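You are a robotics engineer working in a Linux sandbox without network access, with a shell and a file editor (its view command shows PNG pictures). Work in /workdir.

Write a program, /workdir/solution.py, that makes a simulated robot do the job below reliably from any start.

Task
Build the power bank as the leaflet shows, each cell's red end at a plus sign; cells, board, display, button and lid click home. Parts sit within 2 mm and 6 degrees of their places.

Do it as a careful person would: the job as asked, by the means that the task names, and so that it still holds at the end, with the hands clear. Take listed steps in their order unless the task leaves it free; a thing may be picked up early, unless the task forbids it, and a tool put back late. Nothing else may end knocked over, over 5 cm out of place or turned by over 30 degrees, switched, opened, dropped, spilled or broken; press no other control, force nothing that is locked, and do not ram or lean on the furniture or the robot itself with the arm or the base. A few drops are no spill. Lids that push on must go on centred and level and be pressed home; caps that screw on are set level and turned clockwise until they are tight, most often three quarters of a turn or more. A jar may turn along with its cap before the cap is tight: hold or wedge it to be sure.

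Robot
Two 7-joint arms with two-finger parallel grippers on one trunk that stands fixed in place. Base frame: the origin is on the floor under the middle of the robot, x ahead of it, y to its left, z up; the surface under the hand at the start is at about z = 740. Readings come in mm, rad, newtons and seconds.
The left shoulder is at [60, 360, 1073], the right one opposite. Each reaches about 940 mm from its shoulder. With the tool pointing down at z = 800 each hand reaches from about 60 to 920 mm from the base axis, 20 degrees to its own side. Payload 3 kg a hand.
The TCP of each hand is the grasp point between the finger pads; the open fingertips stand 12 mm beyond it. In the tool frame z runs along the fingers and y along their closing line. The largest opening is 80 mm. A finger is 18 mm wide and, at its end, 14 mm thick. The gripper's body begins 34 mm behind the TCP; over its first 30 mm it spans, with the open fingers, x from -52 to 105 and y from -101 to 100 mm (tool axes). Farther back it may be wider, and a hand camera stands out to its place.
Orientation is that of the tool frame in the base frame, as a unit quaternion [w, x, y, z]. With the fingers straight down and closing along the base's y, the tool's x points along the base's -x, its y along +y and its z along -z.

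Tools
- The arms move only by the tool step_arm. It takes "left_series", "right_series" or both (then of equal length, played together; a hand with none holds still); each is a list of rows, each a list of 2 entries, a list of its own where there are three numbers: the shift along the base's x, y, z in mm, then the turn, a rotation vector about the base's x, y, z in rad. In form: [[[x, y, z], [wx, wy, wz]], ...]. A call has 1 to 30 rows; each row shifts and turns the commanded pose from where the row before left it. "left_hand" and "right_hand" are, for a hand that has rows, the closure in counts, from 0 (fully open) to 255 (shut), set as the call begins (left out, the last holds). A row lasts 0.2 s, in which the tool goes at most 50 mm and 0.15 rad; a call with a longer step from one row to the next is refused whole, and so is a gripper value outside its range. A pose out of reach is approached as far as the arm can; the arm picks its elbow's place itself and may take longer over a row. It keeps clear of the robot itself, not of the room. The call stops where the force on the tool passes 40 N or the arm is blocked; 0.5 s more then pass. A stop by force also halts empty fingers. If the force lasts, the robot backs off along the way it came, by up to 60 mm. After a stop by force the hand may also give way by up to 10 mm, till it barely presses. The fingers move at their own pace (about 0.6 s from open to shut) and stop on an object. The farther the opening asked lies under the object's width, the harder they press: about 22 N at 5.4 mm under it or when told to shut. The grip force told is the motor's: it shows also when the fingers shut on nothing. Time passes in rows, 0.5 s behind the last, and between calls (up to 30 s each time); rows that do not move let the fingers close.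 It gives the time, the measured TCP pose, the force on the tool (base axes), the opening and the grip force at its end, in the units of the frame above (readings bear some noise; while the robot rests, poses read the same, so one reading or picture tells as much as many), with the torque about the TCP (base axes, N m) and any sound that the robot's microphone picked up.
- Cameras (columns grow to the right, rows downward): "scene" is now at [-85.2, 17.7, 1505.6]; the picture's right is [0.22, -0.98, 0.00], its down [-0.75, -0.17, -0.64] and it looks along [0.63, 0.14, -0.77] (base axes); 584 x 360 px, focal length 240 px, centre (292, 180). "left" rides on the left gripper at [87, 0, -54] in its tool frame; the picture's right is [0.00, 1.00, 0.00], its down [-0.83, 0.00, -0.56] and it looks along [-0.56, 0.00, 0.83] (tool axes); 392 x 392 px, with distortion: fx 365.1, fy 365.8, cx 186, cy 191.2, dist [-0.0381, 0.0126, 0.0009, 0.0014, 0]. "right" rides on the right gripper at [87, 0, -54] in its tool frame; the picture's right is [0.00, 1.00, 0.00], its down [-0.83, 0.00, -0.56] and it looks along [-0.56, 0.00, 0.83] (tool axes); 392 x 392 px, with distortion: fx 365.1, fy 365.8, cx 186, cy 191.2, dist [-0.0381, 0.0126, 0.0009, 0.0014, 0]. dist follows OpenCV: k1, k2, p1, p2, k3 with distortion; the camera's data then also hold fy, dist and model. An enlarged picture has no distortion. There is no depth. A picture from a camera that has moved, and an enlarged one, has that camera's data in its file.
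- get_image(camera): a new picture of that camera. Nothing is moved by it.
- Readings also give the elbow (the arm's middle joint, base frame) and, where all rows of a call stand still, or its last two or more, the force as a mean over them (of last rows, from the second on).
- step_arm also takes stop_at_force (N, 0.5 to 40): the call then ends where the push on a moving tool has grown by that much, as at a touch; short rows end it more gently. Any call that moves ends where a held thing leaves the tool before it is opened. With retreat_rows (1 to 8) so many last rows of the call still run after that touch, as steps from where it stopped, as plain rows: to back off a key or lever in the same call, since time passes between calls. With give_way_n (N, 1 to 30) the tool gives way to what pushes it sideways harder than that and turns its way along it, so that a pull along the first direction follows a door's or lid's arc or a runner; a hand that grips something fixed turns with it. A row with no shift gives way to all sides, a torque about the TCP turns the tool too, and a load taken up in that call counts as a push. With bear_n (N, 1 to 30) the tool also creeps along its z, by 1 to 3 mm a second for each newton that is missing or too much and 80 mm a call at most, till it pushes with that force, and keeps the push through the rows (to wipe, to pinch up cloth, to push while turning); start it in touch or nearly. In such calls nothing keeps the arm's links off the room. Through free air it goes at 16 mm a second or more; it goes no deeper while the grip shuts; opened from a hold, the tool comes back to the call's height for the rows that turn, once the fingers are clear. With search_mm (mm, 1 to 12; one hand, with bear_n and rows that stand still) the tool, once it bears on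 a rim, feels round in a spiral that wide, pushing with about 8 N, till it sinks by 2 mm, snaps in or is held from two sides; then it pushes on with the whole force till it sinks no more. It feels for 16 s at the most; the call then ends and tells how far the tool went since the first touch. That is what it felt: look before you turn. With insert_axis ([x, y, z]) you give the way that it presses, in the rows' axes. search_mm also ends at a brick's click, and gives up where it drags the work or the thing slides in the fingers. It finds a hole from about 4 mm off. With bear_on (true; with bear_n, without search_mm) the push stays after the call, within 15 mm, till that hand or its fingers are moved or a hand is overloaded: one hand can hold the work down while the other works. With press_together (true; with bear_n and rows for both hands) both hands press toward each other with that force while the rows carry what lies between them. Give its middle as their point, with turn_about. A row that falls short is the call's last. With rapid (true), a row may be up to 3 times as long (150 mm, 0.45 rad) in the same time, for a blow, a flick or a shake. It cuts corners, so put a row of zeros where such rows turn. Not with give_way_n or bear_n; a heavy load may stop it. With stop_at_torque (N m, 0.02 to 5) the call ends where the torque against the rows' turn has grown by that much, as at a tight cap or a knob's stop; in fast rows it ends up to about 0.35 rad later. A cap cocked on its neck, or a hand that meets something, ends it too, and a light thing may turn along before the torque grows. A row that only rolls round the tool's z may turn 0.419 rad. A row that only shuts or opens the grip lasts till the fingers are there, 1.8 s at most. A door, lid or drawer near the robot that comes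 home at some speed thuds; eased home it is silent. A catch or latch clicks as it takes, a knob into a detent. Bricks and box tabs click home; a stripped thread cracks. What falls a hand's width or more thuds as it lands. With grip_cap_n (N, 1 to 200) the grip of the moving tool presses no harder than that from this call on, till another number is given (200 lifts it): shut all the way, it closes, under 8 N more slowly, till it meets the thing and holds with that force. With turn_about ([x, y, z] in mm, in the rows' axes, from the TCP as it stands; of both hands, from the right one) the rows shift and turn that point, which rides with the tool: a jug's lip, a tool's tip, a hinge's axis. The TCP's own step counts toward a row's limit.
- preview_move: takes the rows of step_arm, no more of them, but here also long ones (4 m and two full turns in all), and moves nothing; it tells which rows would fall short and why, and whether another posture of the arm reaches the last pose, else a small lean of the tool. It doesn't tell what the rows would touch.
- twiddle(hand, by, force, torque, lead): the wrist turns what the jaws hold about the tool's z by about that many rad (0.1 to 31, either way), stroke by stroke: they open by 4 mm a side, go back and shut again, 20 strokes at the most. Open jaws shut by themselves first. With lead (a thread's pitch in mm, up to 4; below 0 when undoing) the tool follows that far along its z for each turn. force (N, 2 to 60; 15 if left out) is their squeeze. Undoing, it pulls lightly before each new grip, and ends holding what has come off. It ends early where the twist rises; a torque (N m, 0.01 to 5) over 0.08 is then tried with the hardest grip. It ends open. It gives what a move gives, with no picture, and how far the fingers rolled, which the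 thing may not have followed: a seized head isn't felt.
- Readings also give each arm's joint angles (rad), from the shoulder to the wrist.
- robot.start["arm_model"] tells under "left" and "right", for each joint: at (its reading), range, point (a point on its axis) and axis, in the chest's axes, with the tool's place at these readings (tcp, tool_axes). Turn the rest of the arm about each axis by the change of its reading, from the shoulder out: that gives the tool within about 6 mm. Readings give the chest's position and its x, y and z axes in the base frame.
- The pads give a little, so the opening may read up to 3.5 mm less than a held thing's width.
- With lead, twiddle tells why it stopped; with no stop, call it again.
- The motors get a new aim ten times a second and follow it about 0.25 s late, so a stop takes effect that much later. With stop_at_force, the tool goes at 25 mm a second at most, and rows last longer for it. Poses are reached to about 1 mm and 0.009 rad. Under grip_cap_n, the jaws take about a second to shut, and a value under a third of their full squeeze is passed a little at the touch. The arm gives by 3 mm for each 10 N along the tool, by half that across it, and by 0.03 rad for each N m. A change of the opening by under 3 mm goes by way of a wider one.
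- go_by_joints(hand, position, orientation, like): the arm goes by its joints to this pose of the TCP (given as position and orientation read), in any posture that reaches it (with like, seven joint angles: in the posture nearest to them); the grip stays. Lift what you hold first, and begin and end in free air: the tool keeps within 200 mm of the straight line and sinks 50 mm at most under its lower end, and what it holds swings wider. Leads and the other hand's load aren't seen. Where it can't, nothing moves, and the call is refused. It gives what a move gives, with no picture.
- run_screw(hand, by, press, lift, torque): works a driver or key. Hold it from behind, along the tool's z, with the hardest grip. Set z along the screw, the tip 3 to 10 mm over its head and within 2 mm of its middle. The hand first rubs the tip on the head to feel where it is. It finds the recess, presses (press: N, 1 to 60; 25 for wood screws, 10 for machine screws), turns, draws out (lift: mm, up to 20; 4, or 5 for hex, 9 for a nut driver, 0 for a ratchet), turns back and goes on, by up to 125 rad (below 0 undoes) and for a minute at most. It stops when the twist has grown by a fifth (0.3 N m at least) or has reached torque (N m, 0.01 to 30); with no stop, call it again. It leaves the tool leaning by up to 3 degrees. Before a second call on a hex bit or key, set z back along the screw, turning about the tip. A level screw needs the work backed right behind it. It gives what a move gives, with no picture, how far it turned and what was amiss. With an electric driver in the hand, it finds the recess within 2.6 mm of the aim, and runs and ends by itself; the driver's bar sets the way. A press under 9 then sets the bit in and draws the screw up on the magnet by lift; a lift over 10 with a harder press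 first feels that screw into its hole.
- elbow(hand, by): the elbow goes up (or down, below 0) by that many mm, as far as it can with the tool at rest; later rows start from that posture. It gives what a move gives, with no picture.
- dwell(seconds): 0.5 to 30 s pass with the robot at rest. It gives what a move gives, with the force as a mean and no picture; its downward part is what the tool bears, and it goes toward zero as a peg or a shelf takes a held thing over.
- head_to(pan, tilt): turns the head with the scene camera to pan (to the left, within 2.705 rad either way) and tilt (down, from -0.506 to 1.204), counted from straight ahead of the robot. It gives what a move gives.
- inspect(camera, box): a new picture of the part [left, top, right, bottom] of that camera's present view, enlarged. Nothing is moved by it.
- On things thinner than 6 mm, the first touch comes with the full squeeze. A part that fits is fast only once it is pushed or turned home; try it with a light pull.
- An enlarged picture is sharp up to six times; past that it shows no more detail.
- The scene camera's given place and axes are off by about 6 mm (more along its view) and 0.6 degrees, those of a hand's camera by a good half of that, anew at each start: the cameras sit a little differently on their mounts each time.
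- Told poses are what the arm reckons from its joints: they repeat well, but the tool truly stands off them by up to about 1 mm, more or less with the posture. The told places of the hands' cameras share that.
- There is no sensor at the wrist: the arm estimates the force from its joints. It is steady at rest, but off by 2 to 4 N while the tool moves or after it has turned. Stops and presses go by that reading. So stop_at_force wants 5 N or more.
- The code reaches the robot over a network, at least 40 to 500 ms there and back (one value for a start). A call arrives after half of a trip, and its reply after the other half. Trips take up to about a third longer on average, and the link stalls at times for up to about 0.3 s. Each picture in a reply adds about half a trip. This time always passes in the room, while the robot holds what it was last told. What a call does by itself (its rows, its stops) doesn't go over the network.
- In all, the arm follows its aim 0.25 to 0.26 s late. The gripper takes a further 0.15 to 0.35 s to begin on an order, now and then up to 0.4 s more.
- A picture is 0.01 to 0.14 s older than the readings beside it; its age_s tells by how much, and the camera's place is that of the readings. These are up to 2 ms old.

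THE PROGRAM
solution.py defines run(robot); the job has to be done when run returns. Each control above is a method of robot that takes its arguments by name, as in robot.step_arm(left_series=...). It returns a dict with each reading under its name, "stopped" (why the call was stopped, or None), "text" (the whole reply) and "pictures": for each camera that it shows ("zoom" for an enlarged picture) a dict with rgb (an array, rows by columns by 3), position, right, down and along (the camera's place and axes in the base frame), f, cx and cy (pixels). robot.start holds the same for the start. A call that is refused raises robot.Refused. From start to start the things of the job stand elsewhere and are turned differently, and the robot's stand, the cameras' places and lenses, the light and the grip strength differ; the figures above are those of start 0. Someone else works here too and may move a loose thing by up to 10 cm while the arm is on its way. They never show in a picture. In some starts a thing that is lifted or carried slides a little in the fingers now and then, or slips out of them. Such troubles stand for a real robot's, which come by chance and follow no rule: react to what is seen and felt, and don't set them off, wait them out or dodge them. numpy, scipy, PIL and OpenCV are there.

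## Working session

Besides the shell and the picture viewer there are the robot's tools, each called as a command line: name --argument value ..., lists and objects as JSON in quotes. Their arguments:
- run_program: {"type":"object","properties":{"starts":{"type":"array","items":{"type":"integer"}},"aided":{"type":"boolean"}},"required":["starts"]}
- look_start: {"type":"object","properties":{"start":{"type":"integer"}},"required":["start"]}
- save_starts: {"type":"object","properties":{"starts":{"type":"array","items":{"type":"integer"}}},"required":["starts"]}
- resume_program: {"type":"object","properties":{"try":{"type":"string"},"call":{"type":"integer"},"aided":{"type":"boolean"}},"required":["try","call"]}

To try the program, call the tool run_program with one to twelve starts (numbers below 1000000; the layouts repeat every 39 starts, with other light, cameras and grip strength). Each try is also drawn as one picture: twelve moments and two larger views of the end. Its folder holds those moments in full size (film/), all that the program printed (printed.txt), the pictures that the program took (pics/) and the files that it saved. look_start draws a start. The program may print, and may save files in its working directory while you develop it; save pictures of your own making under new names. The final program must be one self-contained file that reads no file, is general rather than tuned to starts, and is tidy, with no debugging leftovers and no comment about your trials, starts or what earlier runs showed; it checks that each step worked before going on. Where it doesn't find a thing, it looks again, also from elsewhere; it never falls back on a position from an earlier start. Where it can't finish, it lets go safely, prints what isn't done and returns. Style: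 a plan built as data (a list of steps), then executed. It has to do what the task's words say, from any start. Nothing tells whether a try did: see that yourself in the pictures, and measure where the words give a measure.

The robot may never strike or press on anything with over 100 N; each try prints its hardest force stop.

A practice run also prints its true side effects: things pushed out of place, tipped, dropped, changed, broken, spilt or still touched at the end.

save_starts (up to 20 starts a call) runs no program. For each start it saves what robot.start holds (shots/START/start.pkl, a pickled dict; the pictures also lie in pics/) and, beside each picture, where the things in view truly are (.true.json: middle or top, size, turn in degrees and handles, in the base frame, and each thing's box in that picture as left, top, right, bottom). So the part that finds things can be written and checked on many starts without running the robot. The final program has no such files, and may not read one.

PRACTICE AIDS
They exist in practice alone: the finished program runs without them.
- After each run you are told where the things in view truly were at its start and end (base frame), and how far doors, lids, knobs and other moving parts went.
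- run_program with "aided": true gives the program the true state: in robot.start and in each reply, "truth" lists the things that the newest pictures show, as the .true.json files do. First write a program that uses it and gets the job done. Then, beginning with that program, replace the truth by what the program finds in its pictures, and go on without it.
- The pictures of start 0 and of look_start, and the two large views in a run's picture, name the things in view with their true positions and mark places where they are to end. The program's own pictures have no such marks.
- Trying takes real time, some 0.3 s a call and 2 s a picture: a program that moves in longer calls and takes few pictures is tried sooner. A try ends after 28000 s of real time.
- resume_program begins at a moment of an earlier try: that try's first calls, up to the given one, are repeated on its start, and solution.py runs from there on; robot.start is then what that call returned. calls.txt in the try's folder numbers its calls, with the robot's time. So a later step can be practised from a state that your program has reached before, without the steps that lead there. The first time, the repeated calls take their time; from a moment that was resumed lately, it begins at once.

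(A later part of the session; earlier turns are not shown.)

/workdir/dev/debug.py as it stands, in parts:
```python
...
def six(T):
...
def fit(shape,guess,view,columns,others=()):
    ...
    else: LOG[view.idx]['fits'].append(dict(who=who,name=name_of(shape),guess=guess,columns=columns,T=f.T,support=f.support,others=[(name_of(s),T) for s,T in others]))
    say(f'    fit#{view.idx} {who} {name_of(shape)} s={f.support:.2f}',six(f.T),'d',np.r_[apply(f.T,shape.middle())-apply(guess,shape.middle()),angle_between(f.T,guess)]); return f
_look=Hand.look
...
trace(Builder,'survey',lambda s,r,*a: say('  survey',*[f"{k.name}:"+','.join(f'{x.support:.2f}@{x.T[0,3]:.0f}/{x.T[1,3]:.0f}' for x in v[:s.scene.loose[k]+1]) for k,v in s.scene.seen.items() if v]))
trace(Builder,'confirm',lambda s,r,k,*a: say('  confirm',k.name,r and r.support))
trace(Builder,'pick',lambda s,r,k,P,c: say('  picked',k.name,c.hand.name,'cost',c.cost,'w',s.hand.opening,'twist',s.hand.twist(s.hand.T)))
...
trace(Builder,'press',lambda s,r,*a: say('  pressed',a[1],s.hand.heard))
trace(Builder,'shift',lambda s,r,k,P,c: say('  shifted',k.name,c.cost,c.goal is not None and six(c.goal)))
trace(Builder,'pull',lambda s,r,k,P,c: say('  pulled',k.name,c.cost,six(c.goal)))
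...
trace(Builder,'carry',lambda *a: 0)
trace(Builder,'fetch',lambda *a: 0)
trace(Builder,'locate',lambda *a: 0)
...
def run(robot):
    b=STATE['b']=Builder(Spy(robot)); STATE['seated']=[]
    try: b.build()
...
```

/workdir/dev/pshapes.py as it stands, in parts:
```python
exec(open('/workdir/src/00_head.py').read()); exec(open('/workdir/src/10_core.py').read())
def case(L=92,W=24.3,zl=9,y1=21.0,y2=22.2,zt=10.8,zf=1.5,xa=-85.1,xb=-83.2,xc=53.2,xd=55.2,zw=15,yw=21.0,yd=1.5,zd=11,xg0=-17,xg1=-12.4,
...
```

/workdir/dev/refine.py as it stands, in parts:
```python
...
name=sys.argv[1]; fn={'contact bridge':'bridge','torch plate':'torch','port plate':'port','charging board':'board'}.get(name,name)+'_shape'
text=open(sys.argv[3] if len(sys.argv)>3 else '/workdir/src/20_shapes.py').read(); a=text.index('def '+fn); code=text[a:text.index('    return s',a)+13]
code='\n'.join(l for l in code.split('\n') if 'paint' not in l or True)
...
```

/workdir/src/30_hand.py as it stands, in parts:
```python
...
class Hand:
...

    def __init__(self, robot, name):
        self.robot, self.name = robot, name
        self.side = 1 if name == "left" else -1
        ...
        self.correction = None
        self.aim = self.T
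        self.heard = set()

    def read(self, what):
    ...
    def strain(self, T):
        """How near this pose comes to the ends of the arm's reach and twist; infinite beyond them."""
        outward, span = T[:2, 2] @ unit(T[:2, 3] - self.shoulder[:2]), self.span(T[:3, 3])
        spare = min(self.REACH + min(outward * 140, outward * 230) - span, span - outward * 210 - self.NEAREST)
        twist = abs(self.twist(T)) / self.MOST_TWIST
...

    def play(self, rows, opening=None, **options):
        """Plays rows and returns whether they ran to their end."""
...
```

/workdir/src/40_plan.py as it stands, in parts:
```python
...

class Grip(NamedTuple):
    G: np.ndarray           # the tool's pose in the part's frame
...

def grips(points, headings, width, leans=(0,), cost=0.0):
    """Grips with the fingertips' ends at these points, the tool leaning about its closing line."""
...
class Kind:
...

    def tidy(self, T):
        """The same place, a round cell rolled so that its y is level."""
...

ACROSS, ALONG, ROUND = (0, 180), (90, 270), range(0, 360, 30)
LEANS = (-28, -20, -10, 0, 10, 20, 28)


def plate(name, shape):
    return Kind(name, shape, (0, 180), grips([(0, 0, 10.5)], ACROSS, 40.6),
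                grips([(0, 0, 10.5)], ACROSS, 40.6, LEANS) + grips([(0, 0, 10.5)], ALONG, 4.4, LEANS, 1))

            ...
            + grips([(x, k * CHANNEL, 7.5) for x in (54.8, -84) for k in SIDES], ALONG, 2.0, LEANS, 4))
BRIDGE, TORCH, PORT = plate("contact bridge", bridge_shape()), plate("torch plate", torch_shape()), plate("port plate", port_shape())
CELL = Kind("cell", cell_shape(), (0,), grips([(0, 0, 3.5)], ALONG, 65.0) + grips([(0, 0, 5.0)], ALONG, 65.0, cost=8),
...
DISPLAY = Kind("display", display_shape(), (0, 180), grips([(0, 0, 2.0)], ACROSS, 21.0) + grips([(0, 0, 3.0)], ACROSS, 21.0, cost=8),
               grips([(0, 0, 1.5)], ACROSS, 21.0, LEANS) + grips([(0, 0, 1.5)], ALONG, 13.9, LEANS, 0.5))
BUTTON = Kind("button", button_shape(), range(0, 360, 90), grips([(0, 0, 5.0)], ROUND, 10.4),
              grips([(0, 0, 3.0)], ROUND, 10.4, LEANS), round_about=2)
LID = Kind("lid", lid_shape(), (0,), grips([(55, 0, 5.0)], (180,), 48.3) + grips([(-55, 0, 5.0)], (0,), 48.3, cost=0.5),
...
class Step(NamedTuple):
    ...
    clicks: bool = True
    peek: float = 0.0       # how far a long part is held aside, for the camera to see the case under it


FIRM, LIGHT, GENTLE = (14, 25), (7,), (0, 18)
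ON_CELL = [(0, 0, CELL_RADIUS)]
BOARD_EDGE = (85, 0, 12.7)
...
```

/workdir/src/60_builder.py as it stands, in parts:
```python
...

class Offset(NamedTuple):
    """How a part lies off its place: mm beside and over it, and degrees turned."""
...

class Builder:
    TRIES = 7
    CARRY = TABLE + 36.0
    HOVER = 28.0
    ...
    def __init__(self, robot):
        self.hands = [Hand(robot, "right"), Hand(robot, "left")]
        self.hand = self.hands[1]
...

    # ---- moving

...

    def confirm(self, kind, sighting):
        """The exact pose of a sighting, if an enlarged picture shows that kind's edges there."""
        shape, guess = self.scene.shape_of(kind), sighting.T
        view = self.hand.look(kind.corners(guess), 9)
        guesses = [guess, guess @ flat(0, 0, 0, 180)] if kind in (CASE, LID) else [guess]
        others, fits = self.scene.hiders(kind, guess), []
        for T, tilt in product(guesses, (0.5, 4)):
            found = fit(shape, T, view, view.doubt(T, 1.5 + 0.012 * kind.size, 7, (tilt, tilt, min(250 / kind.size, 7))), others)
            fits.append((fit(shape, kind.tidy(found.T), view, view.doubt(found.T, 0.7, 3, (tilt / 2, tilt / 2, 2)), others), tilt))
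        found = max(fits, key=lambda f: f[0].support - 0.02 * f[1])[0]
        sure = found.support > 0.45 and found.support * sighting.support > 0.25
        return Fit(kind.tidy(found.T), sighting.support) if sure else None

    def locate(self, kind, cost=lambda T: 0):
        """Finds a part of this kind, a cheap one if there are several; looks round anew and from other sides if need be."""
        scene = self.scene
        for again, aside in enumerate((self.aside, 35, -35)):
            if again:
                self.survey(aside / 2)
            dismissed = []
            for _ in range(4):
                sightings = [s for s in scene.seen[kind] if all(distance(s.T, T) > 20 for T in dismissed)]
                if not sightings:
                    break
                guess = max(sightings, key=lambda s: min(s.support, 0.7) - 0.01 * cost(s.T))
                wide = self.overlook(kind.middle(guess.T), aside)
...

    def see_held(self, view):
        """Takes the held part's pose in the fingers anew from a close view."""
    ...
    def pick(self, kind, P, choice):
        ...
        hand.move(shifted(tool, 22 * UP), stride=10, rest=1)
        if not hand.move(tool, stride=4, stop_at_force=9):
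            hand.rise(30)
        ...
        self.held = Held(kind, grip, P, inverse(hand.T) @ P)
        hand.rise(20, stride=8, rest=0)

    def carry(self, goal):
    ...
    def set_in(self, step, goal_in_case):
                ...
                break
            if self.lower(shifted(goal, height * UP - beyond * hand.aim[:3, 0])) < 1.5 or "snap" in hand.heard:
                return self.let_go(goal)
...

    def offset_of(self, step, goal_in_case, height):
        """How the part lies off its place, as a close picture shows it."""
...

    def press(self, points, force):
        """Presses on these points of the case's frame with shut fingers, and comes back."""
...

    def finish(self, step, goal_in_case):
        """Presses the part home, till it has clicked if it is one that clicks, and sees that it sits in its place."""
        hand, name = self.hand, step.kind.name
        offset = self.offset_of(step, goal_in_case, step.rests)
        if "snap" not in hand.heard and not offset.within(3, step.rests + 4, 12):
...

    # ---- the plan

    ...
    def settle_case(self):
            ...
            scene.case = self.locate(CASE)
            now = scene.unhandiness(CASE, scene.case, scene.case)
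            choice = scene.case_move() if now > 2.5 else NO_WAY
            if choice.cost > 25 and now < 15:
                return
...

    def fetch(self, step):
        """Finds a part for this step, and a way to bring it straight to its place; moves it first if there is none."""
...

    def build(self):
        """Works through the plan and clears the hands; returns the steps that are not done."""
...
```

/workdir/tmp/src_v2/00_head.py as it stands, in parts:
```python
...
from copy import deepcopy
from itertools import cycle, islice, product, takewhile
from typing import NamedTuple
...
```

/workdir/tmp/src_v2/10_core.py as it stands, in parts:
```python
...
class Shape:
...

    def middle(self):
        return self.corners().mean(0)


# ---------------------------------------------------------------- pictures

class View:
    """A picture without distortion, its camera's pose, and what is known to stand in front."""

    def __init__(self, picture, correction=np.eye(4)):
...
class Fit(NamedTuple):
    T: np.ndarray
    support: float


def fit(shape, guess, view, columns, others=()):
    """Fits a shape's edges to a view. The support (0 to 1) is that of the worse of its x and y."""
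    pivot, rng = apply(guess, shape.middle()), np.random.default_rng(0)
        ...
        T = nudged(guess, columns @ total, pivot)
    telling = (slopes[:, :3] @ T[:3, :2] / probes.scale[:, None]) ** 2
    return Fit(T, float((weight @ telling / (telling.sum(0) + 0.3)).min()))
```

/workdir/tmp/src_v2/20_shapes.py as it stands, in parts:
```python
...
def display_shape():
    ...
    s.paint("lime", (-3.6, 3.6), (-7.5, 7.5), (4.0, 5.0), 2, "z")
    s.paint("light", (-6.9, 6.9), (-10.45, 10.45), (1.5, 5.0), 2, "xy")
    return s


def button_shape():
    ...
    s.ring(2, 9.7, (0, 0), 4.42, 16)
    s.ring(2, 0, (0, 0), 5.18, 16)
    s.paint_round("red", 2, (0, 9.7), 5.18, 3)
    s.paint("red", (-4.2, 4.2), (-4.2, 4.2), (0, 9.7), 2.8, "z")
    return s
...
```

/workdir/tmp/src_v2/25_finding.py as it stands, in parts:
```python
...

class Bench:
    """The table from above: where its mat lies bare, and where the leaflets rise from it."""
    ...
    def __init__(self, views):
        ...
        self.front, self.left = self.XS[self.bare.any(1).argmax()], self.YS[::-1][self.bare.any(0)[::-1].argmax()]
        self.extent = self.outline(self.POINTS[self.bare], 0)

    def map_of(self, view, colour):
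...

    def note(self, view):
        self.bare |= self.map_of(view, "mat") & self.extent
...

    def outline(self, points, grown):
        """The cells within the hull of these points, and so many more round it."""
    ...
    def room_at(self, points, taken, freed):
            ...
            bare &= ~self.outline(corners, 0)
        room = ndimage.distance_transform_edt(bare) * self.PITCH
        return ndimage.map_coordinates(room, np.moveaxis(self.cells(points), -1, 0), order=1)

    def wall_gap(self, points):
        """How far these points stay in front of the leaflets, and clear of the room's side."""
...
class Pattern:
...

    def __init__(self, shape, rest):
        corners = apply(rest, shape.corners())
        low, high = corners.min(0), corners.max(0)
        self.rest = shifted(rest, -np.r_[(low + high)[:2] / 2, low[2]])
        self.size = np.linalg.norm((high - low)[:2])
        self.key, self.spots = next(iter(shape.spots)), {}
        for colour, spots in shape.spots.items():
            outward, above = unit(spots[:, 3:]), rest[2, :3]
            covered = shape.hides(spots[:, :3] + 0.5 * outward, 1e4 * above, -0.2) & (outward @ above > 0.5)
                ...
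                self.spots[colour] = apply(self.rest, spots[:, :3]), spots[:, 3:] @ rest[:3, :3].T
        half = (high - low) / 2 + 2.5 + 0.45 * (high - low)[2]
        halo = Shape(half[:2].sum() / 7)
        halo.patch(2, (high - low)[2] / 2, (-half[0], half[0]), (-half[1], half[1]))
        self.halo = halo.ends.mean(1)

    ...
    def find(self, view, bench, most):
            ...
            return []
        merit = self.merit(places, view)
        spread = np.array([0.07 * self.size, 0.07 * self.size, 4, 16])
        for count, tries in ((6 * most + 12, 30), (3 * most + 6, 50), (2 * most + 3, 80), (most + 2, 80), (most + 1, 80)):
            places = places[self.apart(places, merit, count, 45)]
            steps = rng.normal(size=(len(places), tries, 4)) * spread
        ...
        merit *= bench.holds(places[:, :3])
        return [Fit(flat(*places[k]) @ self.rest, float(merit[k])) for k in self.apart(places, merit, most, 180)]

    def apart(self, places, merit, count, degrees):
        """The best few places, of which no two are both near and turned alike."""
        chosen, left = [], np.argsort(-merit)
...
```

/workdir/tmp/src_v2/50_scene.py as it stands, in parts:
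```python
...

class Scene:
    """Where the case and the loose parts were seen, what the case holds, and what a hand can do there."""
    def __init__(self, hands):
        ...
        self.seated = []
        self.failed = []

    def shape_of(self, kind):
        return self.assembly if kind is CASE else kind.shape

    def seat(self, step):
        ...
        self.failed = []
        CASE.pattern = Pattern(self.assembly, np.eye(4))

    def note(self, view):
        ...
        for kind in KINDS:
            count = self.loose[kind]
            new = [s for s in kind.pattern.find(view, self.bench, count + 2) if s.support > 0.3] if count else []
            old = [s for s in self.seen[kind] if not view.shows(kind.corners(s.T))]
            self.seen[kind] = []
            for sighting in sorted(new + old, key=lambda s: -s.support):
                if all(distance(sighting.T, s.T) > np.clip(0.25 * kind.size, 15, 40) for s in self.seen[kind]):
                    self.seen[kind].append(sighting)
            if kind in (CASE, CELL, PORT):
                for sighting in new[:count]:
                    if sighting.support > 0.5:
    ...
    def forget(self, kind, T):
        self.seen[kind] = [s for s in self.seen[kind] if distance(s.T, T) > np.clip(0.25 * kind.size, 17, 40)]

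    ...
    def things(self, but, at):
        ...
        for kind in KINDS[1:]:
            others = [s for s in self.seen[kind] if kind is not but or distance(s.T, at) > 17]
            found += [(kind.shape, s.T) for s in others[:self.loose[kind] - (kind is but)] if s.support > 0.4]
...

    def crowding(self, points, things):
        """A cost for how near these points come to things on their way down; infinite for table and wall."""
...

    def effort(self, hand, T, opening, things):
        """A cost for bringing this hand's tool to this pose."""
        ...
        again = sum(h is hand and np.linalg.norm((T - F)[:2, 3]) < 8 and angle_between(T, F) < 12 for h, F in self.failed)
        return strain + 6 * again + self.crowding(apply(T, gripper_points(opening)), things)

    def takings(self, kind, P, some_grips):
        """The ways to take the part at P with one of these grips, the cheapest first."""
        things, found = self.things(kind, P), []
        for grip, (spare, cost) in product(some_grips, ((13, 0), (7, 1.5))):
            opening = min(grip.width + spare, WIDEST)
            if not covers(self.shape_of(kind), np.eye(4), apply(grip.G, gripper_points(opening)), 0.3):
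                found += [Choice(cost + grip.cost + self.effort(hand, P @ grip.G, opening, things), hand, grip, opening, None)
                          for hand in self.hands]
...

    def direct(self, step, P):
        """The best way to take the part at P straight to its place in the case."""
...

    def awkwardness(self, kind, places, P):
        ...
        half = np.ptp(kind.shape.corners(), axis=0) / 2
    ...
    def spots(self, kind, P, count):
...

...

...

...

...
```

View /workdir/runs/032_start18/m.png

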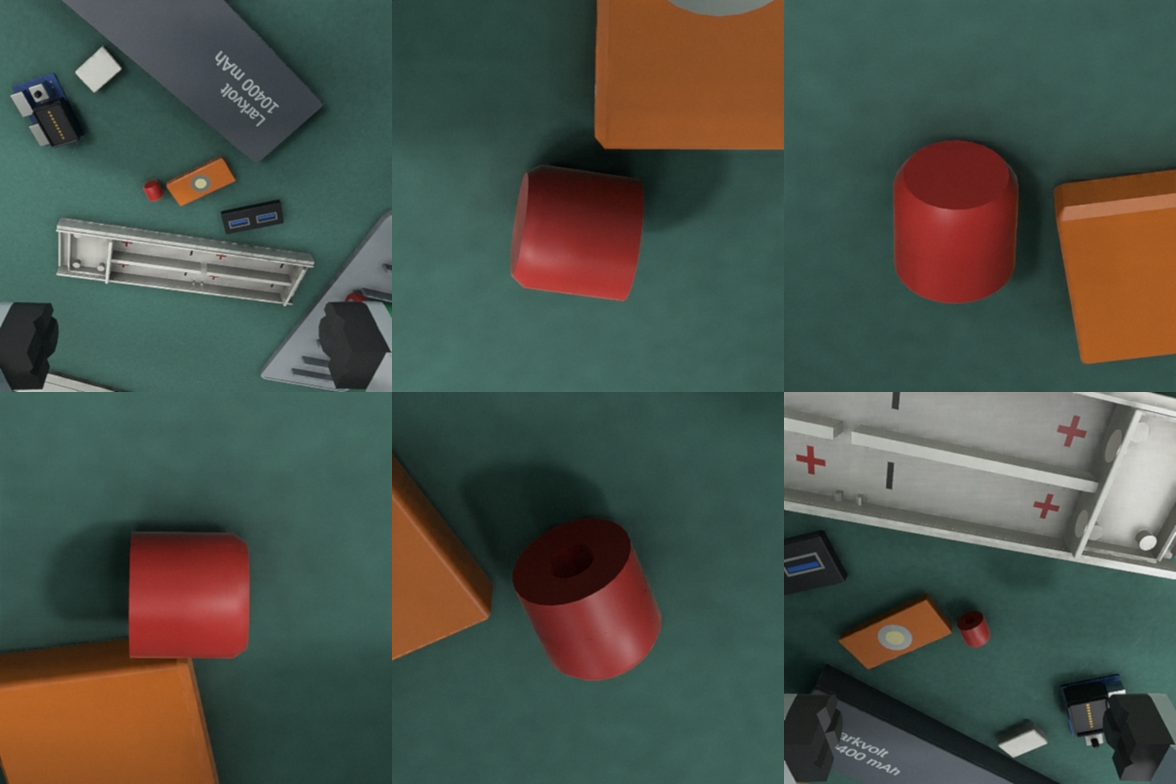

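```bash
cd /workdir
python3 - <<'P'
import sys; sys.path.insert(0,'dev')
from ed import *
# ---- core
sub('10_core.py','''    T: np.ndarray
    support: float


def fit(''','''    T: np.ndarray
    support: float          # the share of the edges that show as they should, in the worse of two level directions
    evidence: float = 0.0   # mm of edge that do, less those that do not


def fit(''')
sub('10_core.py','"""Fits a shape\'s edges to a view. The support (0 to 1) is that of the worse of its x and y."""','"""Fits a shape\'s edges to a view, within the doubt that these columns tell."""')
between('10_core.py','    telling = (slopes[:, :3] @ T[:3, :2]','','''    level = np.delete(T[:3, :3], np.abs(T[2, :3]).argmax(), axis=1)
    telling = (slopes[:, :3] @ level / probes.scale[:, None]) ** 2
    lengths = np.linalg.norm(probes.pixels[:, 1] - probes.pixels[:, 0], axis=1) / probes.scale
    return Fit(T, float((weight @ telling / (telling.sum(0) + 0.3)).min()), float((weight - 0.4) @ lengths))
''')
sub('10_core.py','''    def middle(self):
        return self.corners().mean(0)
''','''    def middle(self):
        return self.corners().mean(0)

    def lying(self, degrees):
        """The pose in which it lies over the origin, tipped by so many degrees about its y."""
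        T = pose(turn([0, np.radians(degrees), 0]))
        corners = apply(T, self.corners())
        return shifted(T, -np.r_[corners.mean(0)[:2], corners[:, 2].min()])
''')
# ---- shapes
sub('20_shapes.py','''    s.ring(2, 0, (0, 0), 5.18, 16)
''','''    s.ring(2, 0, (0, 0), 5.18, 16)
    s.ring(2, 0, (0, 0), 1.9, 8)
''')
sub('20_shapes.py','''    s.paint("light", (-6.9, 6.9), (-10.45, 10.45), (1.5, 5.0), 2, "xy")
''','''    s.paint("light", (-6.9, 6.9), (-10.45, 10.45), (1.5, 5.0), 2, "xy")
    s.paint("light", (-6.9, 6.9), (-10.45, 10.45), (0, 1.5), 2.5, "z")
''')
# ---- finding
between('25_finding.py','    def __init__(self, shape, rest):','        for colour, spots in shape.spots.items():\n            outward','''    def __init__(self, shape, rest):
        self.rest, extent = rest, np.ptp(apply(rest, shape.corners()), axis=0)
        self.size, self.spots = np.linalg.norm(extent[:2]), {}
''')
between('25_finding.py','        half = (high - low) / 2 + 2.5','        self.halo = halo.ends','''        self.key = next(iter(self.spots))
        half = extent / 2 + 2.5 + 0.45 * extent[2]
        halo = Shape(half[:2].sum() / 7)
        halo.patch(2, extent[2] / 2, (-half[0], half[0]), (-half[1], half[1]))
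''')
between('25_finding.py','\n    def apart(self','','')
sub('25_finding.py','self.apart(places, merit, count, 45)','apart(places, merit, count, near, 45)')
sub('25_finding.py','self.apart(places, merit, most, 180)','apart(places, merit, most, near, 180)')
sub('25_finding.py','        merit = self.merit(places, view)\n','        merit, near = self.merit(places, view), min(0.25 * self.size, 40)\n')
sub('25_finding.py','class Bench:','''def apart(places, merit, count, near, degrees):
    """The best few places, of which no two are both near and turned alike."""
    chosen, left = [], np.argsort(-merit)
    while len(left) and len(chosen) < count:
        chosen.append(left[0])
        away = places[left] - places[left[0]]
        left = left[(np.linalg.norm(away[:, :2], axis=1) > near) | (np.abs(wrap(away[:, 3])) > degrees)]
    return chosen


class Bench:''')
sub('25_finding.py','''    def outline(self, points, grown):''','''    def at(self, chart, points):
        """The values of a chart of the table under these points."""
        return ndimage.map_coordinates(np.asarray(chart, np.float32), np.moveaxis(self.cells(points), -1, 0), order=1)

    def outline(self, points, grown):''')
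between('25_finding.py','        room = ndimage.distance_transform_edt','    def wall_gap','''        return self.at(ndimage.distance_transform_edt(bare) * self.PITCH, points)

''')
# ---- hand
sub('30_hand.py','outward * 230) - span','outward * 255) - span')
sub('30_hand.py','''    def __init__(self, robot, name):
        self.robot, self.name = robot, name''','''    def __init__(self, robot, name, heard):
        self.robot, self.name, self.heard = robot, name, heard''')
sub('30_hand.py','''        self.aim = self.T
        self.heard = set()
''','''        self.aim = self.T
''')
sub('30_hand.py','self.heard |= set(re.findall(r"\\b(?:snap|pop)\\b", self.reading["text"]))','self.heard.update(re.findall(r"\\b(?:snap|pop)\\b", self.reading["text"]))')
between('30_hand.py','        """How near this pose comes to the ends','    def play(','''        """How near this pose comes to the ends of the arm's reach, twist and lean; infinite beyond them."""
        span, ahead = self.span(T[:3, 3]), unit(T[:2, 3] - self.shoulder[:2])
        outward, sideways = T[:2, 2] @ ahead, T[:2, 2] @ [-ahead[1], ahead[0]]
        spare = min(self.REACH + min(outward * 140, outward * 255) - span, span - outward * 210 - self.NEAREST)
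        twist, lean = abs(self.twist(T)) / self.MOST_TWIST, np.arccos(min(-T[2, 2], 1))
        return np.exp(-spare / 15) + twist ** 4 + 1.5 * lean + 20 * sideways ** 4 if spare > 0 and twist < 1 and lean < 0.92 else np.inf

''')
# ---- plan
between('40_plan.py','def grips(points','ACROSS, ALONG, ROUND','''def grips(points, headings, width, leans=(0,), cost=0.0, lying=np.eye(4)):
    """Grips on a part that lies so, with the fingers' lowest edge at these points and the tool leaning about its closing line."""
    found = []
    for point, heading, lean in product(points, headings, np.radians(leans)):
        R = about_z(heading) @ FINGERS_DOWN @ turn([0, lean, 0])
        pad = np.add(point, (4 * np.cos(lean) + 8.5 * abs(np.sin(lean))) * UP)
        found.append(Grip(inverse(lying) @ pose(R, pad - 8 * R[:, 2]), width, cost))
    return found


class Rest:
    """A way for a part to lie, upright or toppled about its y: its looks, and the grips that move it or tip it back."""

    def __init__(self, shape, degrees, moving=()):
        self.degrees, self.T = degrees, shape.lying(degrees)
        self.pattern = Pattern(shape, self.T)
        self.extent = deep, wide, high = np.ptp(apply(self.T, shape.corners()), axis=0)
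        self.moving, self.hooks = moving, []
        for heading, lean in product(range(0, 360, 90), (0, -15, -28)):
            behind = about_z(heading)[:, 0]
            gap = abs(behind) @ self.extent / 2 + 13 - 20 * np.tan(np.radians(lean))
            self.hooks += grips([gap * behind + min(3, high / 3) * UP], (heading,), 0.0, (lean,), lying=self.T)
        if degrees:
            low = max(0.6, high - 9)
            self.moving = [grip for headings, width in ((ACROSS, wide), (ALONG, deep))
                           for grip in grips([(0, 0, low)], headings, width, LEANS, lying=self.T)]
            self.tipping = grips([(max(deep / 2 - 4.9, 0), 0, low)], (0,), wide, (15, 30, 40, 50), lying=self.T)
            topples_at = np.degrees(np.arctan2(high, deep))
            self.tipped = [(shape.lying(degrees - 90 + share * topples_at), 6 * share) for share in (0, 0.2, 0.4, 0.55)]

    def under(self, T):
        """The place and yaw on the table of a part that lies so at this pose."""
        frame = T @ inverse(self.T)
        return np.array([*frame[:2, 3], TABLE, yaw_of(frame)])


class Kind:
    """A kind of part: its shape, the turns that leave it alike, the grips that set it in, and the ways it can lie."""

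    def __init__(self, name, shape, turns, setting, moving, topples=(), round_about=None):
        self.name, self.shape, self.setting, self.round_about = name, shape, setting, round_about
        self.turns = [flat(0, 0, 0, degrees) for degrees in turns]
        self.rests = [Rest(shape, 0, [*setting, *moving]), *(Rest(shape, degrees) for degrees in topples)]
        self.size = self.rests[0].pattern.size

    def middle(self, T):
        return apply(T, self.shape.middle())

    def corners(self, T):
        return apply(T, self.shape.corners())

    def rest(self, T):
        return max(self.rests, key=lambda rest: T[2, :3] @ rest.T[2, :3])

    def tidy(self, T):
        """The same place, a round cell rolled so that its y is level."""
        if self.round_about != 0:
            return T
        across = unit(np.cross(UP, T[:3, 0]))
        return pose(np.c_[T[:3, 0], across, np.cross(T[:3, 0], across)], T[:3, 3])

    def degrees_between(self, A, B):
        """How far two poses of this part are turned apart, of all turns that show."""
        if self.round_about is None:
            return min(angle_between(A, B @ turned) for turned in self.turns)
        return np.degrees(np.arccos(np.clip(A[:3, self.round_about] @ B[:3, self.round_about], -1, 1)))

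    def ways_to_lie(self, T, eye):
        """Poses in all its rests that look much like this one from the eye."""
        middle, rest = self.middle(T), self.rest(T)
        for other in self.rests:
            centre = middle + (eye - middle) * (other.extent[2] - rest.extent[2]) / 2 / (eye - middle)[2]
            for yaw in range(0, 360, 30 if self.round_about == 2 and other.degrees == 90 else 180):
                yield flat(*centre - other.extent[2] / 2 * UP, rest.under(T)[3] + yaw) @ other.T


''')
sub('40_plan.py','''ACROSS, ALONG, ROUND = (0, 180), (90, 270), range(0, 360, 30)
LEANS = (-28, -20, -10, 0, 10, 20, 28)


''','')
sub('40_plan.py','class Grip(NamedTuple):','''ACROSS, ALONG, ROUND = (0, 180), (90, 270), range(0, 360, 30)
LEANS = (-28, -20, -10, 0, 10, 20, 28)


class Grip(NamedTuple):''')
sub('40_plan.py','def plate(name, shape):','def plate(name, shape, topples):')
sub('40_plan.py','ALONG, 4.4, LEANS, 1))','ALONG, 4.4, LEANS, 1), topples)')
sub('40_plan.py','BRIDGE, TORCH, PORT = plate("contact bridge", bridge_shape()), plate("torch plate", torch_shape()), plate("port plate", port_shape())','''BRIDGE = plate("contact bridge", bridge_shape(), (90,))
TORCH = plate("torch plate", torch_shape(), (90,))
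PORT = plate("port plate", port_shape(), (90, 180))''')
sub('40_plan.py','ALONG, 13.9, LEANS, 0.5))','ALONG, 13.9, LEANS, 0.5), (90, 180))')
sub('40_plan.py','ROUND, 10.4, LEANS), round_about=2)','ROUND, 10.4, LEANS), (90, 180), round_about=2)')
# ---- scene
sub('50_scene.py','''        self.failed = []

    def shape_of''','''        self.failed = []
        self.upset = set()

    def shape_of''')
sub('50_scene.py','        CASE.pattern = Pattern(self.assembly, np.eye(4))\n','''
    def patterns(self, kind):
        """The looks of a kind of part: upright, or in any of its rests once such a part may have toppled."""
        if kind is CASE:
            return [Pattern(self.assembly, np.eye(4))]
        return [rest.pattern for rest in kind.rests if rest.degrees == 0 or kind in self.upset] * (self.loose[kind] > 0)
''')
sub('50_scene.py','new = [s for s in kind.pattern.find(view, self.bench, count + 2) if s.support > 0.3] if count else []','new = [s for pattern in self.patterns(kind) for s in pattern.find(view, self.bench, count + 2) if s.support > 0.3]')
sub('50_scene.py','''            for sighting in sorted(new + old, key=lambda s: -s.support):
                if all(distance(sighting.T, s.T) > np.clip(0.25 * kind.size, 15, 40) for s in self.seen[kind]):''','''            for sighting in sorted(new + old, key=lambda s: -s.support):
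                if not any(kind.overlap(sighting.T, s.T) for s in self.seen[kind]):''')
sub('50_scene.py','if distance(s.T, T) > np.clip(0.25 * kind.size, 17, 40)]','if not kind.overlap(s.T, T)]')
sub('50_scene.py','if kind is not but or distance(s.T, at) > 17]','if kind is not but or not kind.overlap(s.T, at)]')
sub('40_plan.py','''    def tidy(self, T):''','''    def overlap(self, A, B):
        return np.linalg.norm(self.middle(A) - self.middle(B)) < np.clip(0.25 * self.size, 16, 40)

    def tidy(self, T):''')
between('50_scene.py','    def crowding(','    def effort(','''    def crowding(self, T, opening, things):
        """A cost for how near the gripper comes to things on its way down to this pose; infinite for table and wall."""
        points, body = apply(T, gripper_points(opening)), apply(T, BODY_POINTS)
        if points[:, 2].min() < TABLE + 0.3 or self.bench.wall_gap(points).min() < 8:
            return np.inf
        if (self.bench.at(self.bench.bare, body[body[:, 2] < TABLE + 14]) < 1).any():
            return 30.0
        low = points[points[:, 2] < TABLE + 45]
        for margin, cost in ((0.3, 30.0), (2.5, 4.0), (5.0, 1.0)):
            if any(covers(shape, place, low, margin) for shape, place in things):
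                return cost
        return 0.0

''')
sub('50_scene.py','self.crowding(apply(T, gripper_points(opening)), things)','self.crowding(T, opening, things)')
sub('50_scene.py','        half = np.ptp(kind.shape.corners(), axis=0) / 2\n','        half = kind.rest(P).extent / 2\n')
between('50_scene.py','        best = kind.pattern.apart(','    def case_move','''        rest = kind.rest(P)
        goals = [(places[k] + [0, 0, 0, half], cost[k]) for k in apart(places, -cost, count, 40, 40) for half in (0, 180)]
        return [(flat(*place) @ rest.T, cost + abs(wrap(place[3] - rest.under(P)[3])) / 180) for place, cost in goals]

    def unhandiness(self, kind, T, P):
        return self.awkwardness(kind, kind.rest(T).under(T)[None], P)[0][0]

''')
sub('50_scene.py','''        now = self.unhandiness(CASE, self.case, self.case)
        goals = [(T, cost) for T, cost in self.spots(CASE, self.case, 10) if cost < now - 0.5]
        return self.cheapest(self.takings(CASE, self.case, CASE.moving), goals, self.things(CASE, self.case))
''','''        return self.move(CASE, self.case, [(T, cost) for T, cost in self.spots(CASE, self.case, 10) if cost < now - 0.5])
''')
sub('50_scene.py','''    def case_move(self):
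        """The best way to a place where the case is handier for both hands."""''','''    def move(self, kind, P, goals):
        return self.cheapest(self.takings(kind, P, kind.rest(P).moving), goals, self.things(kind, P))

    def case_move(self, now):
        """The best way to a place where the case is handier for both hands than it is now."""''')
sub('50_scene.py','product(self.hands, kind.hooks)','product(self.hands, kind.rest(P).hooks)')
between('50_scene.py','    def detour(','    def resting_places','''    def tip(self, kind, T, P):
        """The best way to tip the toppled part that now lies at P toward upright, where it lies at T."""
        rest = kind.rest(T)
        goals = [(flat(*rest.under(T)) @ tipped, cost) for tipped, cost in rest.tipped]
        return self.cheapest(self.takings(kind, T, rest.tipping, P), goals, self.things(kind, P))

    def detour(self, step, P):
        """The best way to bring the part at P nearer to going straight into the case: tipped up, or laid elsewhere."""
        kind = step.kind
        if kind.rest(P).degrees == 0:
            return self.move(kind, P, [(T, cost + self.direct(step, T, P).cost) for T, cost in self.spots(kind, P, 10)])
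        ways = [self.move(kind, P, [(T, 3 + cost + self.tip(kind, T, P).cost) for T, cost in self.spots(kind, P, 80)])]
        if kind.corners(P)[:, 2].min() < TABLE + 2.5 and self.bench.at(self.bench.extent, P[None, :3, 3]) > 0:
            ways.append(self.tip(kind, P, P))
        return min(ways, key=lambda c: c.cost)

''')
between('50_scene.py','    def takings(','        for grip, (spare, cost)','''    def takings(self, kind, T, some_grips, P):
        """The ways to take the part that now lies at P, where it lies at T, with one of these grips; the cheapest first."""
        things, found = self.things(kind, P), []
''')
sub('50_scene.py','self.effort(hand, P @ grip.G, opening, things), hand','self.effort(hand, T @ grip.G, opening, things), hand')
sub('50_scene.py','self.takings(kind, P, kind.rest(P).moving)','self.takings(kind, P, kind.rest(P).moving, P)')
between('50_scene.py','    def direct(','    def awkwardness','''    def direct(self, step, T, P):
        """The best way to take the part that now lies at P straight to its place in the case, from where it lies at T."""
        goals = [(self.case @ home, 0) for home in step.homes()]
        things = [thing for thing in self.things(step.kind, P) if thing[0] is not self.assembly]
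        return self.cheapest(self.takings(step.kind, T, step.kind.setting, P), goals, things)

    def offset(self, step, found):
        """How a part that was seen lies off this step's place."""
        kind, part, home = step.kind, inverse(self.case) @ found.T, step.homes()[0]
        shift = kind.middle(part) - kind.middle(home)
        return Offset(np.linalg.norm(shift[:2]), shift[2], kind.degrees_between(part, home), found.support)

''')
sub('40_plan.py','''the case under it
''','''the case under it

    def homes(self):
        return [pose(p=self.home) @ turned for turned in self.kind.turns]
''')
# Offset moves to the scene
s=open('src/60_builder.py').read(); i=s.index('class Offset'); j=s.index('class Builder'); off=s[i:j]; open('src/60_builder.py','w').write(s[:i]+s[j:])
sub('50_scene.py','class Scene:',off+'class Scene:')
P
```

```text
(no output)
```

```bash
cd /workdir; python3 - <<'P'
import sys; sys.path.insert(0,'dev')
from ed import *
sub('25_finding.py','''        self.extent = self.outline(self.POINTS[self.bare], 0)
''','''        self.extent, self.vicinity = (self.outline(self.POINTS[self.bare], grown) for grown in (0, 10))
''')
between('50_scene.py','    def patterns(','    def note(','''    def may_be_toppled(self, kind, T):
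        return kind in self.upset and self.bench.at(self.bench.vicinity, T[None, :3, 3])[0] > 0

    def sightings(self, kind, view):
        """Where a wide view shows a loose part of this kind: upright, or in any rest once such a part may have toppled."""
        count = self.loose[kind]
        patterns = [Pattern(self.assembly, np.eye(4))] if kind is CASE else [rest.pattern for rest in kind.rests]
        found = [s for pattern in patterns[:None if kind in self.upset else 1] if count for s in pattern.find(view, self.bench, count + 2)]
        return [s for s in found if s.support > 0.3 and (kind.rest(s.T).degrees == 0 or self.may_be_toppled(kind, s.T))]

''')
between('50_scene.py','            count = self.loose[kind]\n            new = ','            old = [','            new = self.sightings(kind, view)\n')
sub('50_scene.py','for sighting in new[:count]:','for sighting in sorted(new, key=lambda s: -s.support)[:self.loose[kind]]:')
sub('50_scene.py','self.bench.at(self.bench.extent, P[None, :3, 3]) > 0','self.bench.at(self.bench.extent, P[None, :3, 3])[0] > 0')

B='60_builder.py'
between(B,'        self.hands = [Hand(robot, "right")','    # ---- moving','''        self.heard = set()
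        self.hands = [Hand(robot, name, self.heard) for name in ("right", "left")]
        self.hand = self.hands[1]
        self.scene = Scene(self.hands)
        self.held = None
        self.aside = 0.0
        self.popped = False
        self.left_as_found = False

''')
sub(B,'hand.heard','self.heard',0)
between(B,'    def confirm(','    def locate(','''    def confirm(self, kind, sighting):
        """The exact pose of a sighting, if an enlarged picture shows that kind's edges there."""
        scene, guess = self.scene, sighting.T
        view = self.hand.look(kind.corners(guess), 9)
        shape, others = scene.shape_of(kind), scene.hiders(kind, guess)

        def settle(T, tilt):
            found = fit(shape, T, view, view.doubt(T, 1.5 + 0.012 * kind.size, 7, (tilt, tilt, min(250 / kind.size, 7))), others)
            return fit(shape, kind.tidy(found.T), view, view.doubt(found.T, 0.7, 3, (tilt / 2, tilt / 2, 2)), others)

        tilts = [(0.5, 0), (4, 0.07)] + [(12, 0.12)] * (kind in scene.upset)
        unclear = kind in (CASE, LID) or len(kind.rests) > 1 and scene.may_be_toppled(kind, guess)
        fits = [max(((settle(T, tilt), cost) for tilt, cost in tilts), key=lambda f: f[0].support - f[1])[0]
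                for T in (kind.ways_to_lie(guess, view.eye) if unclear else [guess])]
        sure = [f for f in fits if f.support > 0.45 and f.support * sighting.support > 0.25]
        return Fit(kind.tidy(max(sure, key=lambda f: f.evidence).T), sighting.support) if sure else None

''')
sub(B,'''            if again:
                self.survey''','''            if again:
                scene.upset.add(kind)
                self.survey''')
sub(B,'''    def see_held(self, view):''','''    def hover(self, tools, look_at):
        """Brings the handier empty hand to one of these poses in the case's frame, and looks at these points there."""
        scene = self.scene
        hand, tool = min(product(self.hands, [scene.case @ T for T in tools]), key=lambda way: scene.effort(*way, 50, []))
        self.use(hand)
        self.travel(tool, opening=50)
        return hand.look(look_at, 8)

    def see_held(self, view):''')
sub(B,'if not hand.move(tool, stride=4, stop_at_force=9):','if not hand.move(tool, stride=4, stop_at_force=9) and distance(hand.T, tool) > 2:')
sub(B,'''        hand.rise(20, stride=8, rest=0)
''','''        self.left_as_found = False
        hand.rise(20, stride=8, rest=0)
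        self.heard.clear()
''')
between(B,'    def offset_of(','    def press(','''    def offset_of(self, step, height):
        """How the part lies off its place, as a close picture shows it."""
        scene, kind = self.scene, step.kind
        view = self.hand.look(scene.surroundings(step), 8)
        guess = shifted(scene.case @ step.homes()[0], height * UP)
        found = fit(kind.shape, guess, view, doubt((1, 1, 1.5), min(3, 200 / kind.size)), [(scene.assembly, scene.case)])
        self.see_case(view, [(kind.shape, found.T)])
        return scene.offset(step, found)

''')
sub(B,'def finish(self, step, goal_in_case):','def finish(self, step):')
sub(B,'hand, name = self.hand, step.kind.name','name = step.kind.name')
sub(B,'self.offset_of(step, goal_in_case, ','self.offset_of(step, ',0)
between(B,'        scene = self.scene\n        tools = [scene.case @ tool_pose(np.add(BOARD','    # ---- the plan','''        scene = self.scene
        tools = [tool_pose(np.add(BOARD_EDGE, 48 * UP), heading) for heading in ACROSS]
        if not self.see_case(self.hover(tools, apply(scene.case, lattice([(40, 92), (-25, 25), (0, 20)], 60)))):
            scene.case = None
            raise Mishap("the case is not where it was")
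        self.heard.clear()
        self.popped = False
        self.press([BOARD_EDGE], 12)

''')
between(B,'            now = scene.unhandiness(CASE','            if choice.cost > 25','''            propped = apply(scene.case, CASE.shape.corners()[::2])[:, 2].max() > TABLE + 4
            now = scene.unhandiness(CASE, scene.case, scene.case) + 8 * propped
            choice = scene.case_move(now) if now > 2.5 else NO_WAY
''')
between(B,'    def fetch(','    def build(','''    def lies_in_place(self, step, P):
        """Whether the part at P has come to lie in its place already; a hand then stands over it."""
        scene = self.scene
        if self.left_as_found and "snap" not in self.heard or not scene.offset(step, Fit(P, 1)).within(7, step.rests + 9, 15):
            return False
        tools = [shifted(home @ grip.G, 32 * UP) for home in step.homes() for grip in step.kind.setting]
        self.see_case(self.hover(tools, scene.surroundings(step)), [(step.kind.shape, P)])
        self.left_as_found = "snap" in self.heard or self.offset_of(step, step.rests).within(2.5, step.rests + 3, 8)
        return self.left_as_found

    def place(self, step):
        """Finds a part for this step and sets it into its place; moves it or stands it up first where need be."""
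        scene, kind = self.scene, step.kind
        for _ in range(7):
            P = self.locate(kind, lambda T: -9 if scene.on_case(kind, T) else min(scene.direct(step, T, T).cost, 9))
            if self.lies_in_place(step, P):
                return
            direct = scene.direct(step, P, P)
            detour = scene.detour(step, P) if direct.cost > 9 else NO_WAY
            if direct.cost < detour.cost + 9:
                self.pick(kind, P, direct)
                return self.set_in(step, inverse(scene.case) @ direct.goal)
            self.shift(kind, P, detour)
        raise Mishap(f"no hand can bring the {kind.name} to the case")

    def do(self, step):
        """One try at what is left to do of a step."""
        scene = self.scene
        if scene.bench is None:
            self.survey()
        if scene.case is None:
            self.settle_case()
        if step not in scene.seated:
            self.place(step)
            self.finish(step)
            scene.seat(step)
            self.heard.clear()
        if self.popped and step.forces is GENTLE:
            self.refasten()

    def recover(self):
        """Frees the hand after a mishap. What it still holds is set down; what it has lost is looked for."""
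        hand, held = self.hand, self.held
        self.scene.upset.add(held.kind)
        hand.play([STILL] * 3)
        for goal in self.scene.resting_places(hand, held):
            if hand.opening > 1.5:
                with suppress(Mishap):
                    return self.put_down(goal)
        if hand.opening > 1.5:
            hand.slide(np.r_[hand.aim[:2, 3], TABLE + FINGERTIP + 2], stride=4, stop_at_force=7)
        last = hand.T @ held.inside
        self.let_go(last)
        with suppress(Mishap):
            self.overlook(held.kind.middle(last))

    def carry_out(self, step):
        """Tries a step several times, looking from another side each time; returns whether it is done."""
        for tries, self.aside in enumerate(self.ASIDES, 1):
            try:
                self.do(step)
                return True
            except (Mishap, self.hand.robot.Refused) as mishap:
                print(f"{step.title}: {mishap}")
                self.scene.upset.add(step.kind)
                if self.held:
                    self.recover()
                if tries % 4 == 0:
                    self.scene.bench = None
        return False

''')
sub(B,'    TRIES = 7\n','    ASIDES = (0, 0, 30, -30, 0, 55, -55, 30, -30)\n')
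sub('00_head.py','from itertools import cycle, islice, product, takewhile','from itertools import product, takewhile')
sub('50_scene.py','''        self.failed = []

    def may_be''','''        self.failed = []
        self.upset.discard(step.kind)

    def may_be''')
D='dev/debug.py'
sub(D,"trace(Builder,'fetch',lambda *a: 0)","trace(Builder,'place',lambda *a: 0)\ntrace(Builder,'lies_in_place',lambda s,r,*a: r and say('  lies in place'))")
sub(D,"say('  confirm',k.name,r and r.support)","say('  confirm',k.name,r and (r.support,'rest',k.rest(r.T).degrees,k.middle(r.T),six(r.T@inverse(k.rest(r.T).T))[3:]))")
sub(D,"s={f.support:.2f}'","s={f.support:.2f} e={f.evidence:.0f}'")
sub(D,"c.goal is not None and six(c.goal)","c.goal is not None and (c.goal[:3,3],'rest',k.rest(c.goal).degrees,'leans',[np.degrees(np.arccos(-(T@c.grip.G)[2,2])) for T in (P,c.goal)])")
sub(D,"    b=STATE['b']=Builder(","    for n in ('left','right'): robot.start.setdefault('pictures',{}).setdefault(n,dict(rgb=np.zeros((392,392,3)),f=365,cx=190,cy=190))\n    b=STATE['b']=Builder(")
P
grep -n "hand.heard\|s.hand.heard" src/*.py; python3 -m pyflakes --version 2>/dev/null; cat > dev/exp9.py <<'P'
PLAN[:]=[PLAN[k] for k in (0,8,9,5,6,7)]
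P
dev/build.sh dev/debug.py dev/exp9.py; python3 - <<'P'
import sys; sys.path.insert(0,'/workdir/dev')
from lib import *
for k in KINDS:
    for r in k.rests: print(k.name,r.degrees,r.pattern.key,{c:len(v[0]) for c,v in r.pattern.spots.items()},r.extent)
print(CASE.shape.corners()[::2])
P
```

```text
1861 solution.py
case 0 cream {'cream': 98} [184.    48.74  14.38]
lid 0 dark {'dark': 98} [183.9   48.24  13.5 ]
cell 0 red {'red': 18, 'green': 48} [63.94 18.38 18.38]
port plate 0 black {'black': 78, 'blue': 16} [ 4.6  40.52 18.05]
port plate 90 black {'black': 62, 'blue': 8} [18.05 40.52  4.6 ]
port plate 180 black {'black': 78, 'blue': 16} [ 4.6  40.52 18.05]
charging board 0 blue {'blue': 48, 'black': 64, 'light': 12} [25.94 38.06 12.9 ]
contact bridge 0 yellow {'yellow': 58} [ 3.62 40.52 16.15]
contact bridge 90 yellow {'yellow': 52} [16.15 40.52  3.62]
torch plate 0 orange {'orange': 110} [ 4.6  40.52 18.05]
torch plate 90 orange {'orange': 78} [18.05 40.52  4.6 ]
display 0 lime {'lime': 32, 'light': 68} [13.8 20.9  5. ]
display 90 lime {'lime': 64, 'light': 144} [ 5.  20.9 13.8]
display 180 light {'light': 116} [13.8 20.9  5. ]
button 0 red {'red': 36} [10.36 10.36  9.7 ]
button 90 red {'red': 36} [ 9.7  10.36 10.36]
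button 180 red {'red': 36} [10.36 10.36  9.7 ]
[[-92.   -24.37   0.  ]
 [-92.    24.37   0.  ]
 [ 92.   -24.37   0.  ]
 [ 92.    24.37   0.  ]]
```

```bash
cd /workdir; python3 - <<'P'
import sys; sys.path.insert(0,'dev')
from ed import *
between('25_finding.py','            covered = shape.hides(','            if len(spots):','''            off = spots[:, :3] + 0.5 * outward
            covered = shape.hides(off, off + 0.1 * outward, -0.2) | shape.hides(off, 1e4 * above, -0.2) & (outward @ above > 0.5)
            spots = spots[~covered & (outward @ above > -0.5)]
''')
P
dev/build.sh dev/debug.py dev/exp9.py; python3 - <<'P'
import sys; sys.path.insert(0,'/workdir/dev')
from lib import *
for k in KINDS:
    for r in k.rests: print(k.name[:5],r.degrees,{c:len(v[0]) for c,v in r.pattern.spots.items()},end=' ')
P
```

```text
1862 solution.py
case 0 {'cream': 98} lid 0 {'dark': 98} cell 0 {'red': 18, 'green': 48} port  0 {'black': 78, 'blue': 16} port  90 {'black': 62, 'blue': 8} port  180 {'black': 78, 'blue': 16} charg 0 {'blue': 48, 'black': 64, 'light': 12} conta 0 {'yellow': 58} conta 90 {'yellow': 52} torch 0 {'orange': 110} torch 90 {'orange': 78} displ 0 {'lime': 32, 'light': 68} displ 90 {'lime': 32, 'light': 96} displ 180 {'light': 116} butto 0 {'red': 36} butto 90 {'red': 36} butto 180 {'red': 36} 
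```

resume_program --try "031_start18" --call 104

```text
start 18: the program ran to its end; ended at 1452 s after 552 calls; force stops 0; side effects: none; picture: runs/033_start18/film.png
truly, at the start (base frame, mm): power bank case middle [559.0, 104.0, 747.0], turned -81.0 degrees; contact bridge middle [583.0, -106.0, 752.0], turned -75.0 degrees; port plate middle [594.0, -146.0, 753.0], turned -75.0 degrees; torch plate middle [604.0, -187.0, 753.0], turned -75.0 degrees; round cell middle [419.0, 247.0, 749.0], turned 102.0 degrees; round cell middle [549.0, 273.0, 753.0], turned -88.0 degrees; round cell middle [551.0, 440.0, 749.0], turned -2.0 degrees; round cell middle [751.0, 317.0, 749.0], turned 78.0 degrees; charging board middle [473.0, -8.0, 747.0], turned -53.0 degrees; charge display middle [529.0, -194.0, 754.0], turned -75.0 degrees; button cap middle [456.0, -182.0, 756.0], turned -75.0 degrees; power bank lid middle [403.0, 37.0, 747.0], turned -112.0 degrees; cell board middle [574.0, 274.0, 746.0], turned -88.0 degrees; fittings board middle [526.0, -164.0, 745.0], turned -75.0 degrees; torch lamp middle [538.0, -352.0, 754.0], turned -90.0 degrees; round loudspeaker middle [588.0, -352.0, 754.0], turned -90.0 degrees
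truly, at the end (base frame, mm): power bank case middle [559.0, 104.0, 747.0], turned -81.0 degrees; port plate middle [504.0, 134.0, 742.0], turned -145.0 degrees; torch plate middle [383.0, -3.0, 742.0], turned -115.0 degrees; round cell middle [419.0, 247.0, 749.0], turned 102.0 degrees; round cell middle [549.0, 273.0, 753.0], turned -88.0 degrees; round cell middle [551.0, 440.0, 749.0], turned -2.0 degrees; round cell middle [751.0, 317.0, 749.0], turned 78.0 degrees; charging board middle [473.0, -8.0, 747.0], turned -53.0 degrees; charge display middle [378.0, -29.0, 743.0], turned 72.0 degrees; power bank lid middle [370.0, 57.0, 747.0], turned -125.0 degrees
contact bridge: the contact bridge is not where it was
contact bridge: the fingers met something on their way to the contact bridge
contact bridge: no hand can reach the contact bridge
contact bridge: no hand can reach the contact bridge
contact bridge: no hand can reach the contact bridge
contact bridge: no hand can reach the contact bridge
contact bridge: no hand can reach the contact bridge
contact bridge: no hand can reach the contact bridge
torch plate: the fingers met something on their way to the torch plate
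torch plate: the fingers met something on their way to the torch plate
torch plate: the fingers met something on their way to the torch plate
torch plate: no hand can reach the torch plate
torch plate: no hand can reach the torch plate
torch plate: no hand can reach the torch plate
torch plate: the fingers met something on their way to the torch plate
torch plate: the fingers met something on their way to the torch plate
torch plate: the fingers met something on their way to the torch plate
seated 1 t=1452 wall-elbow 243 back -5
```

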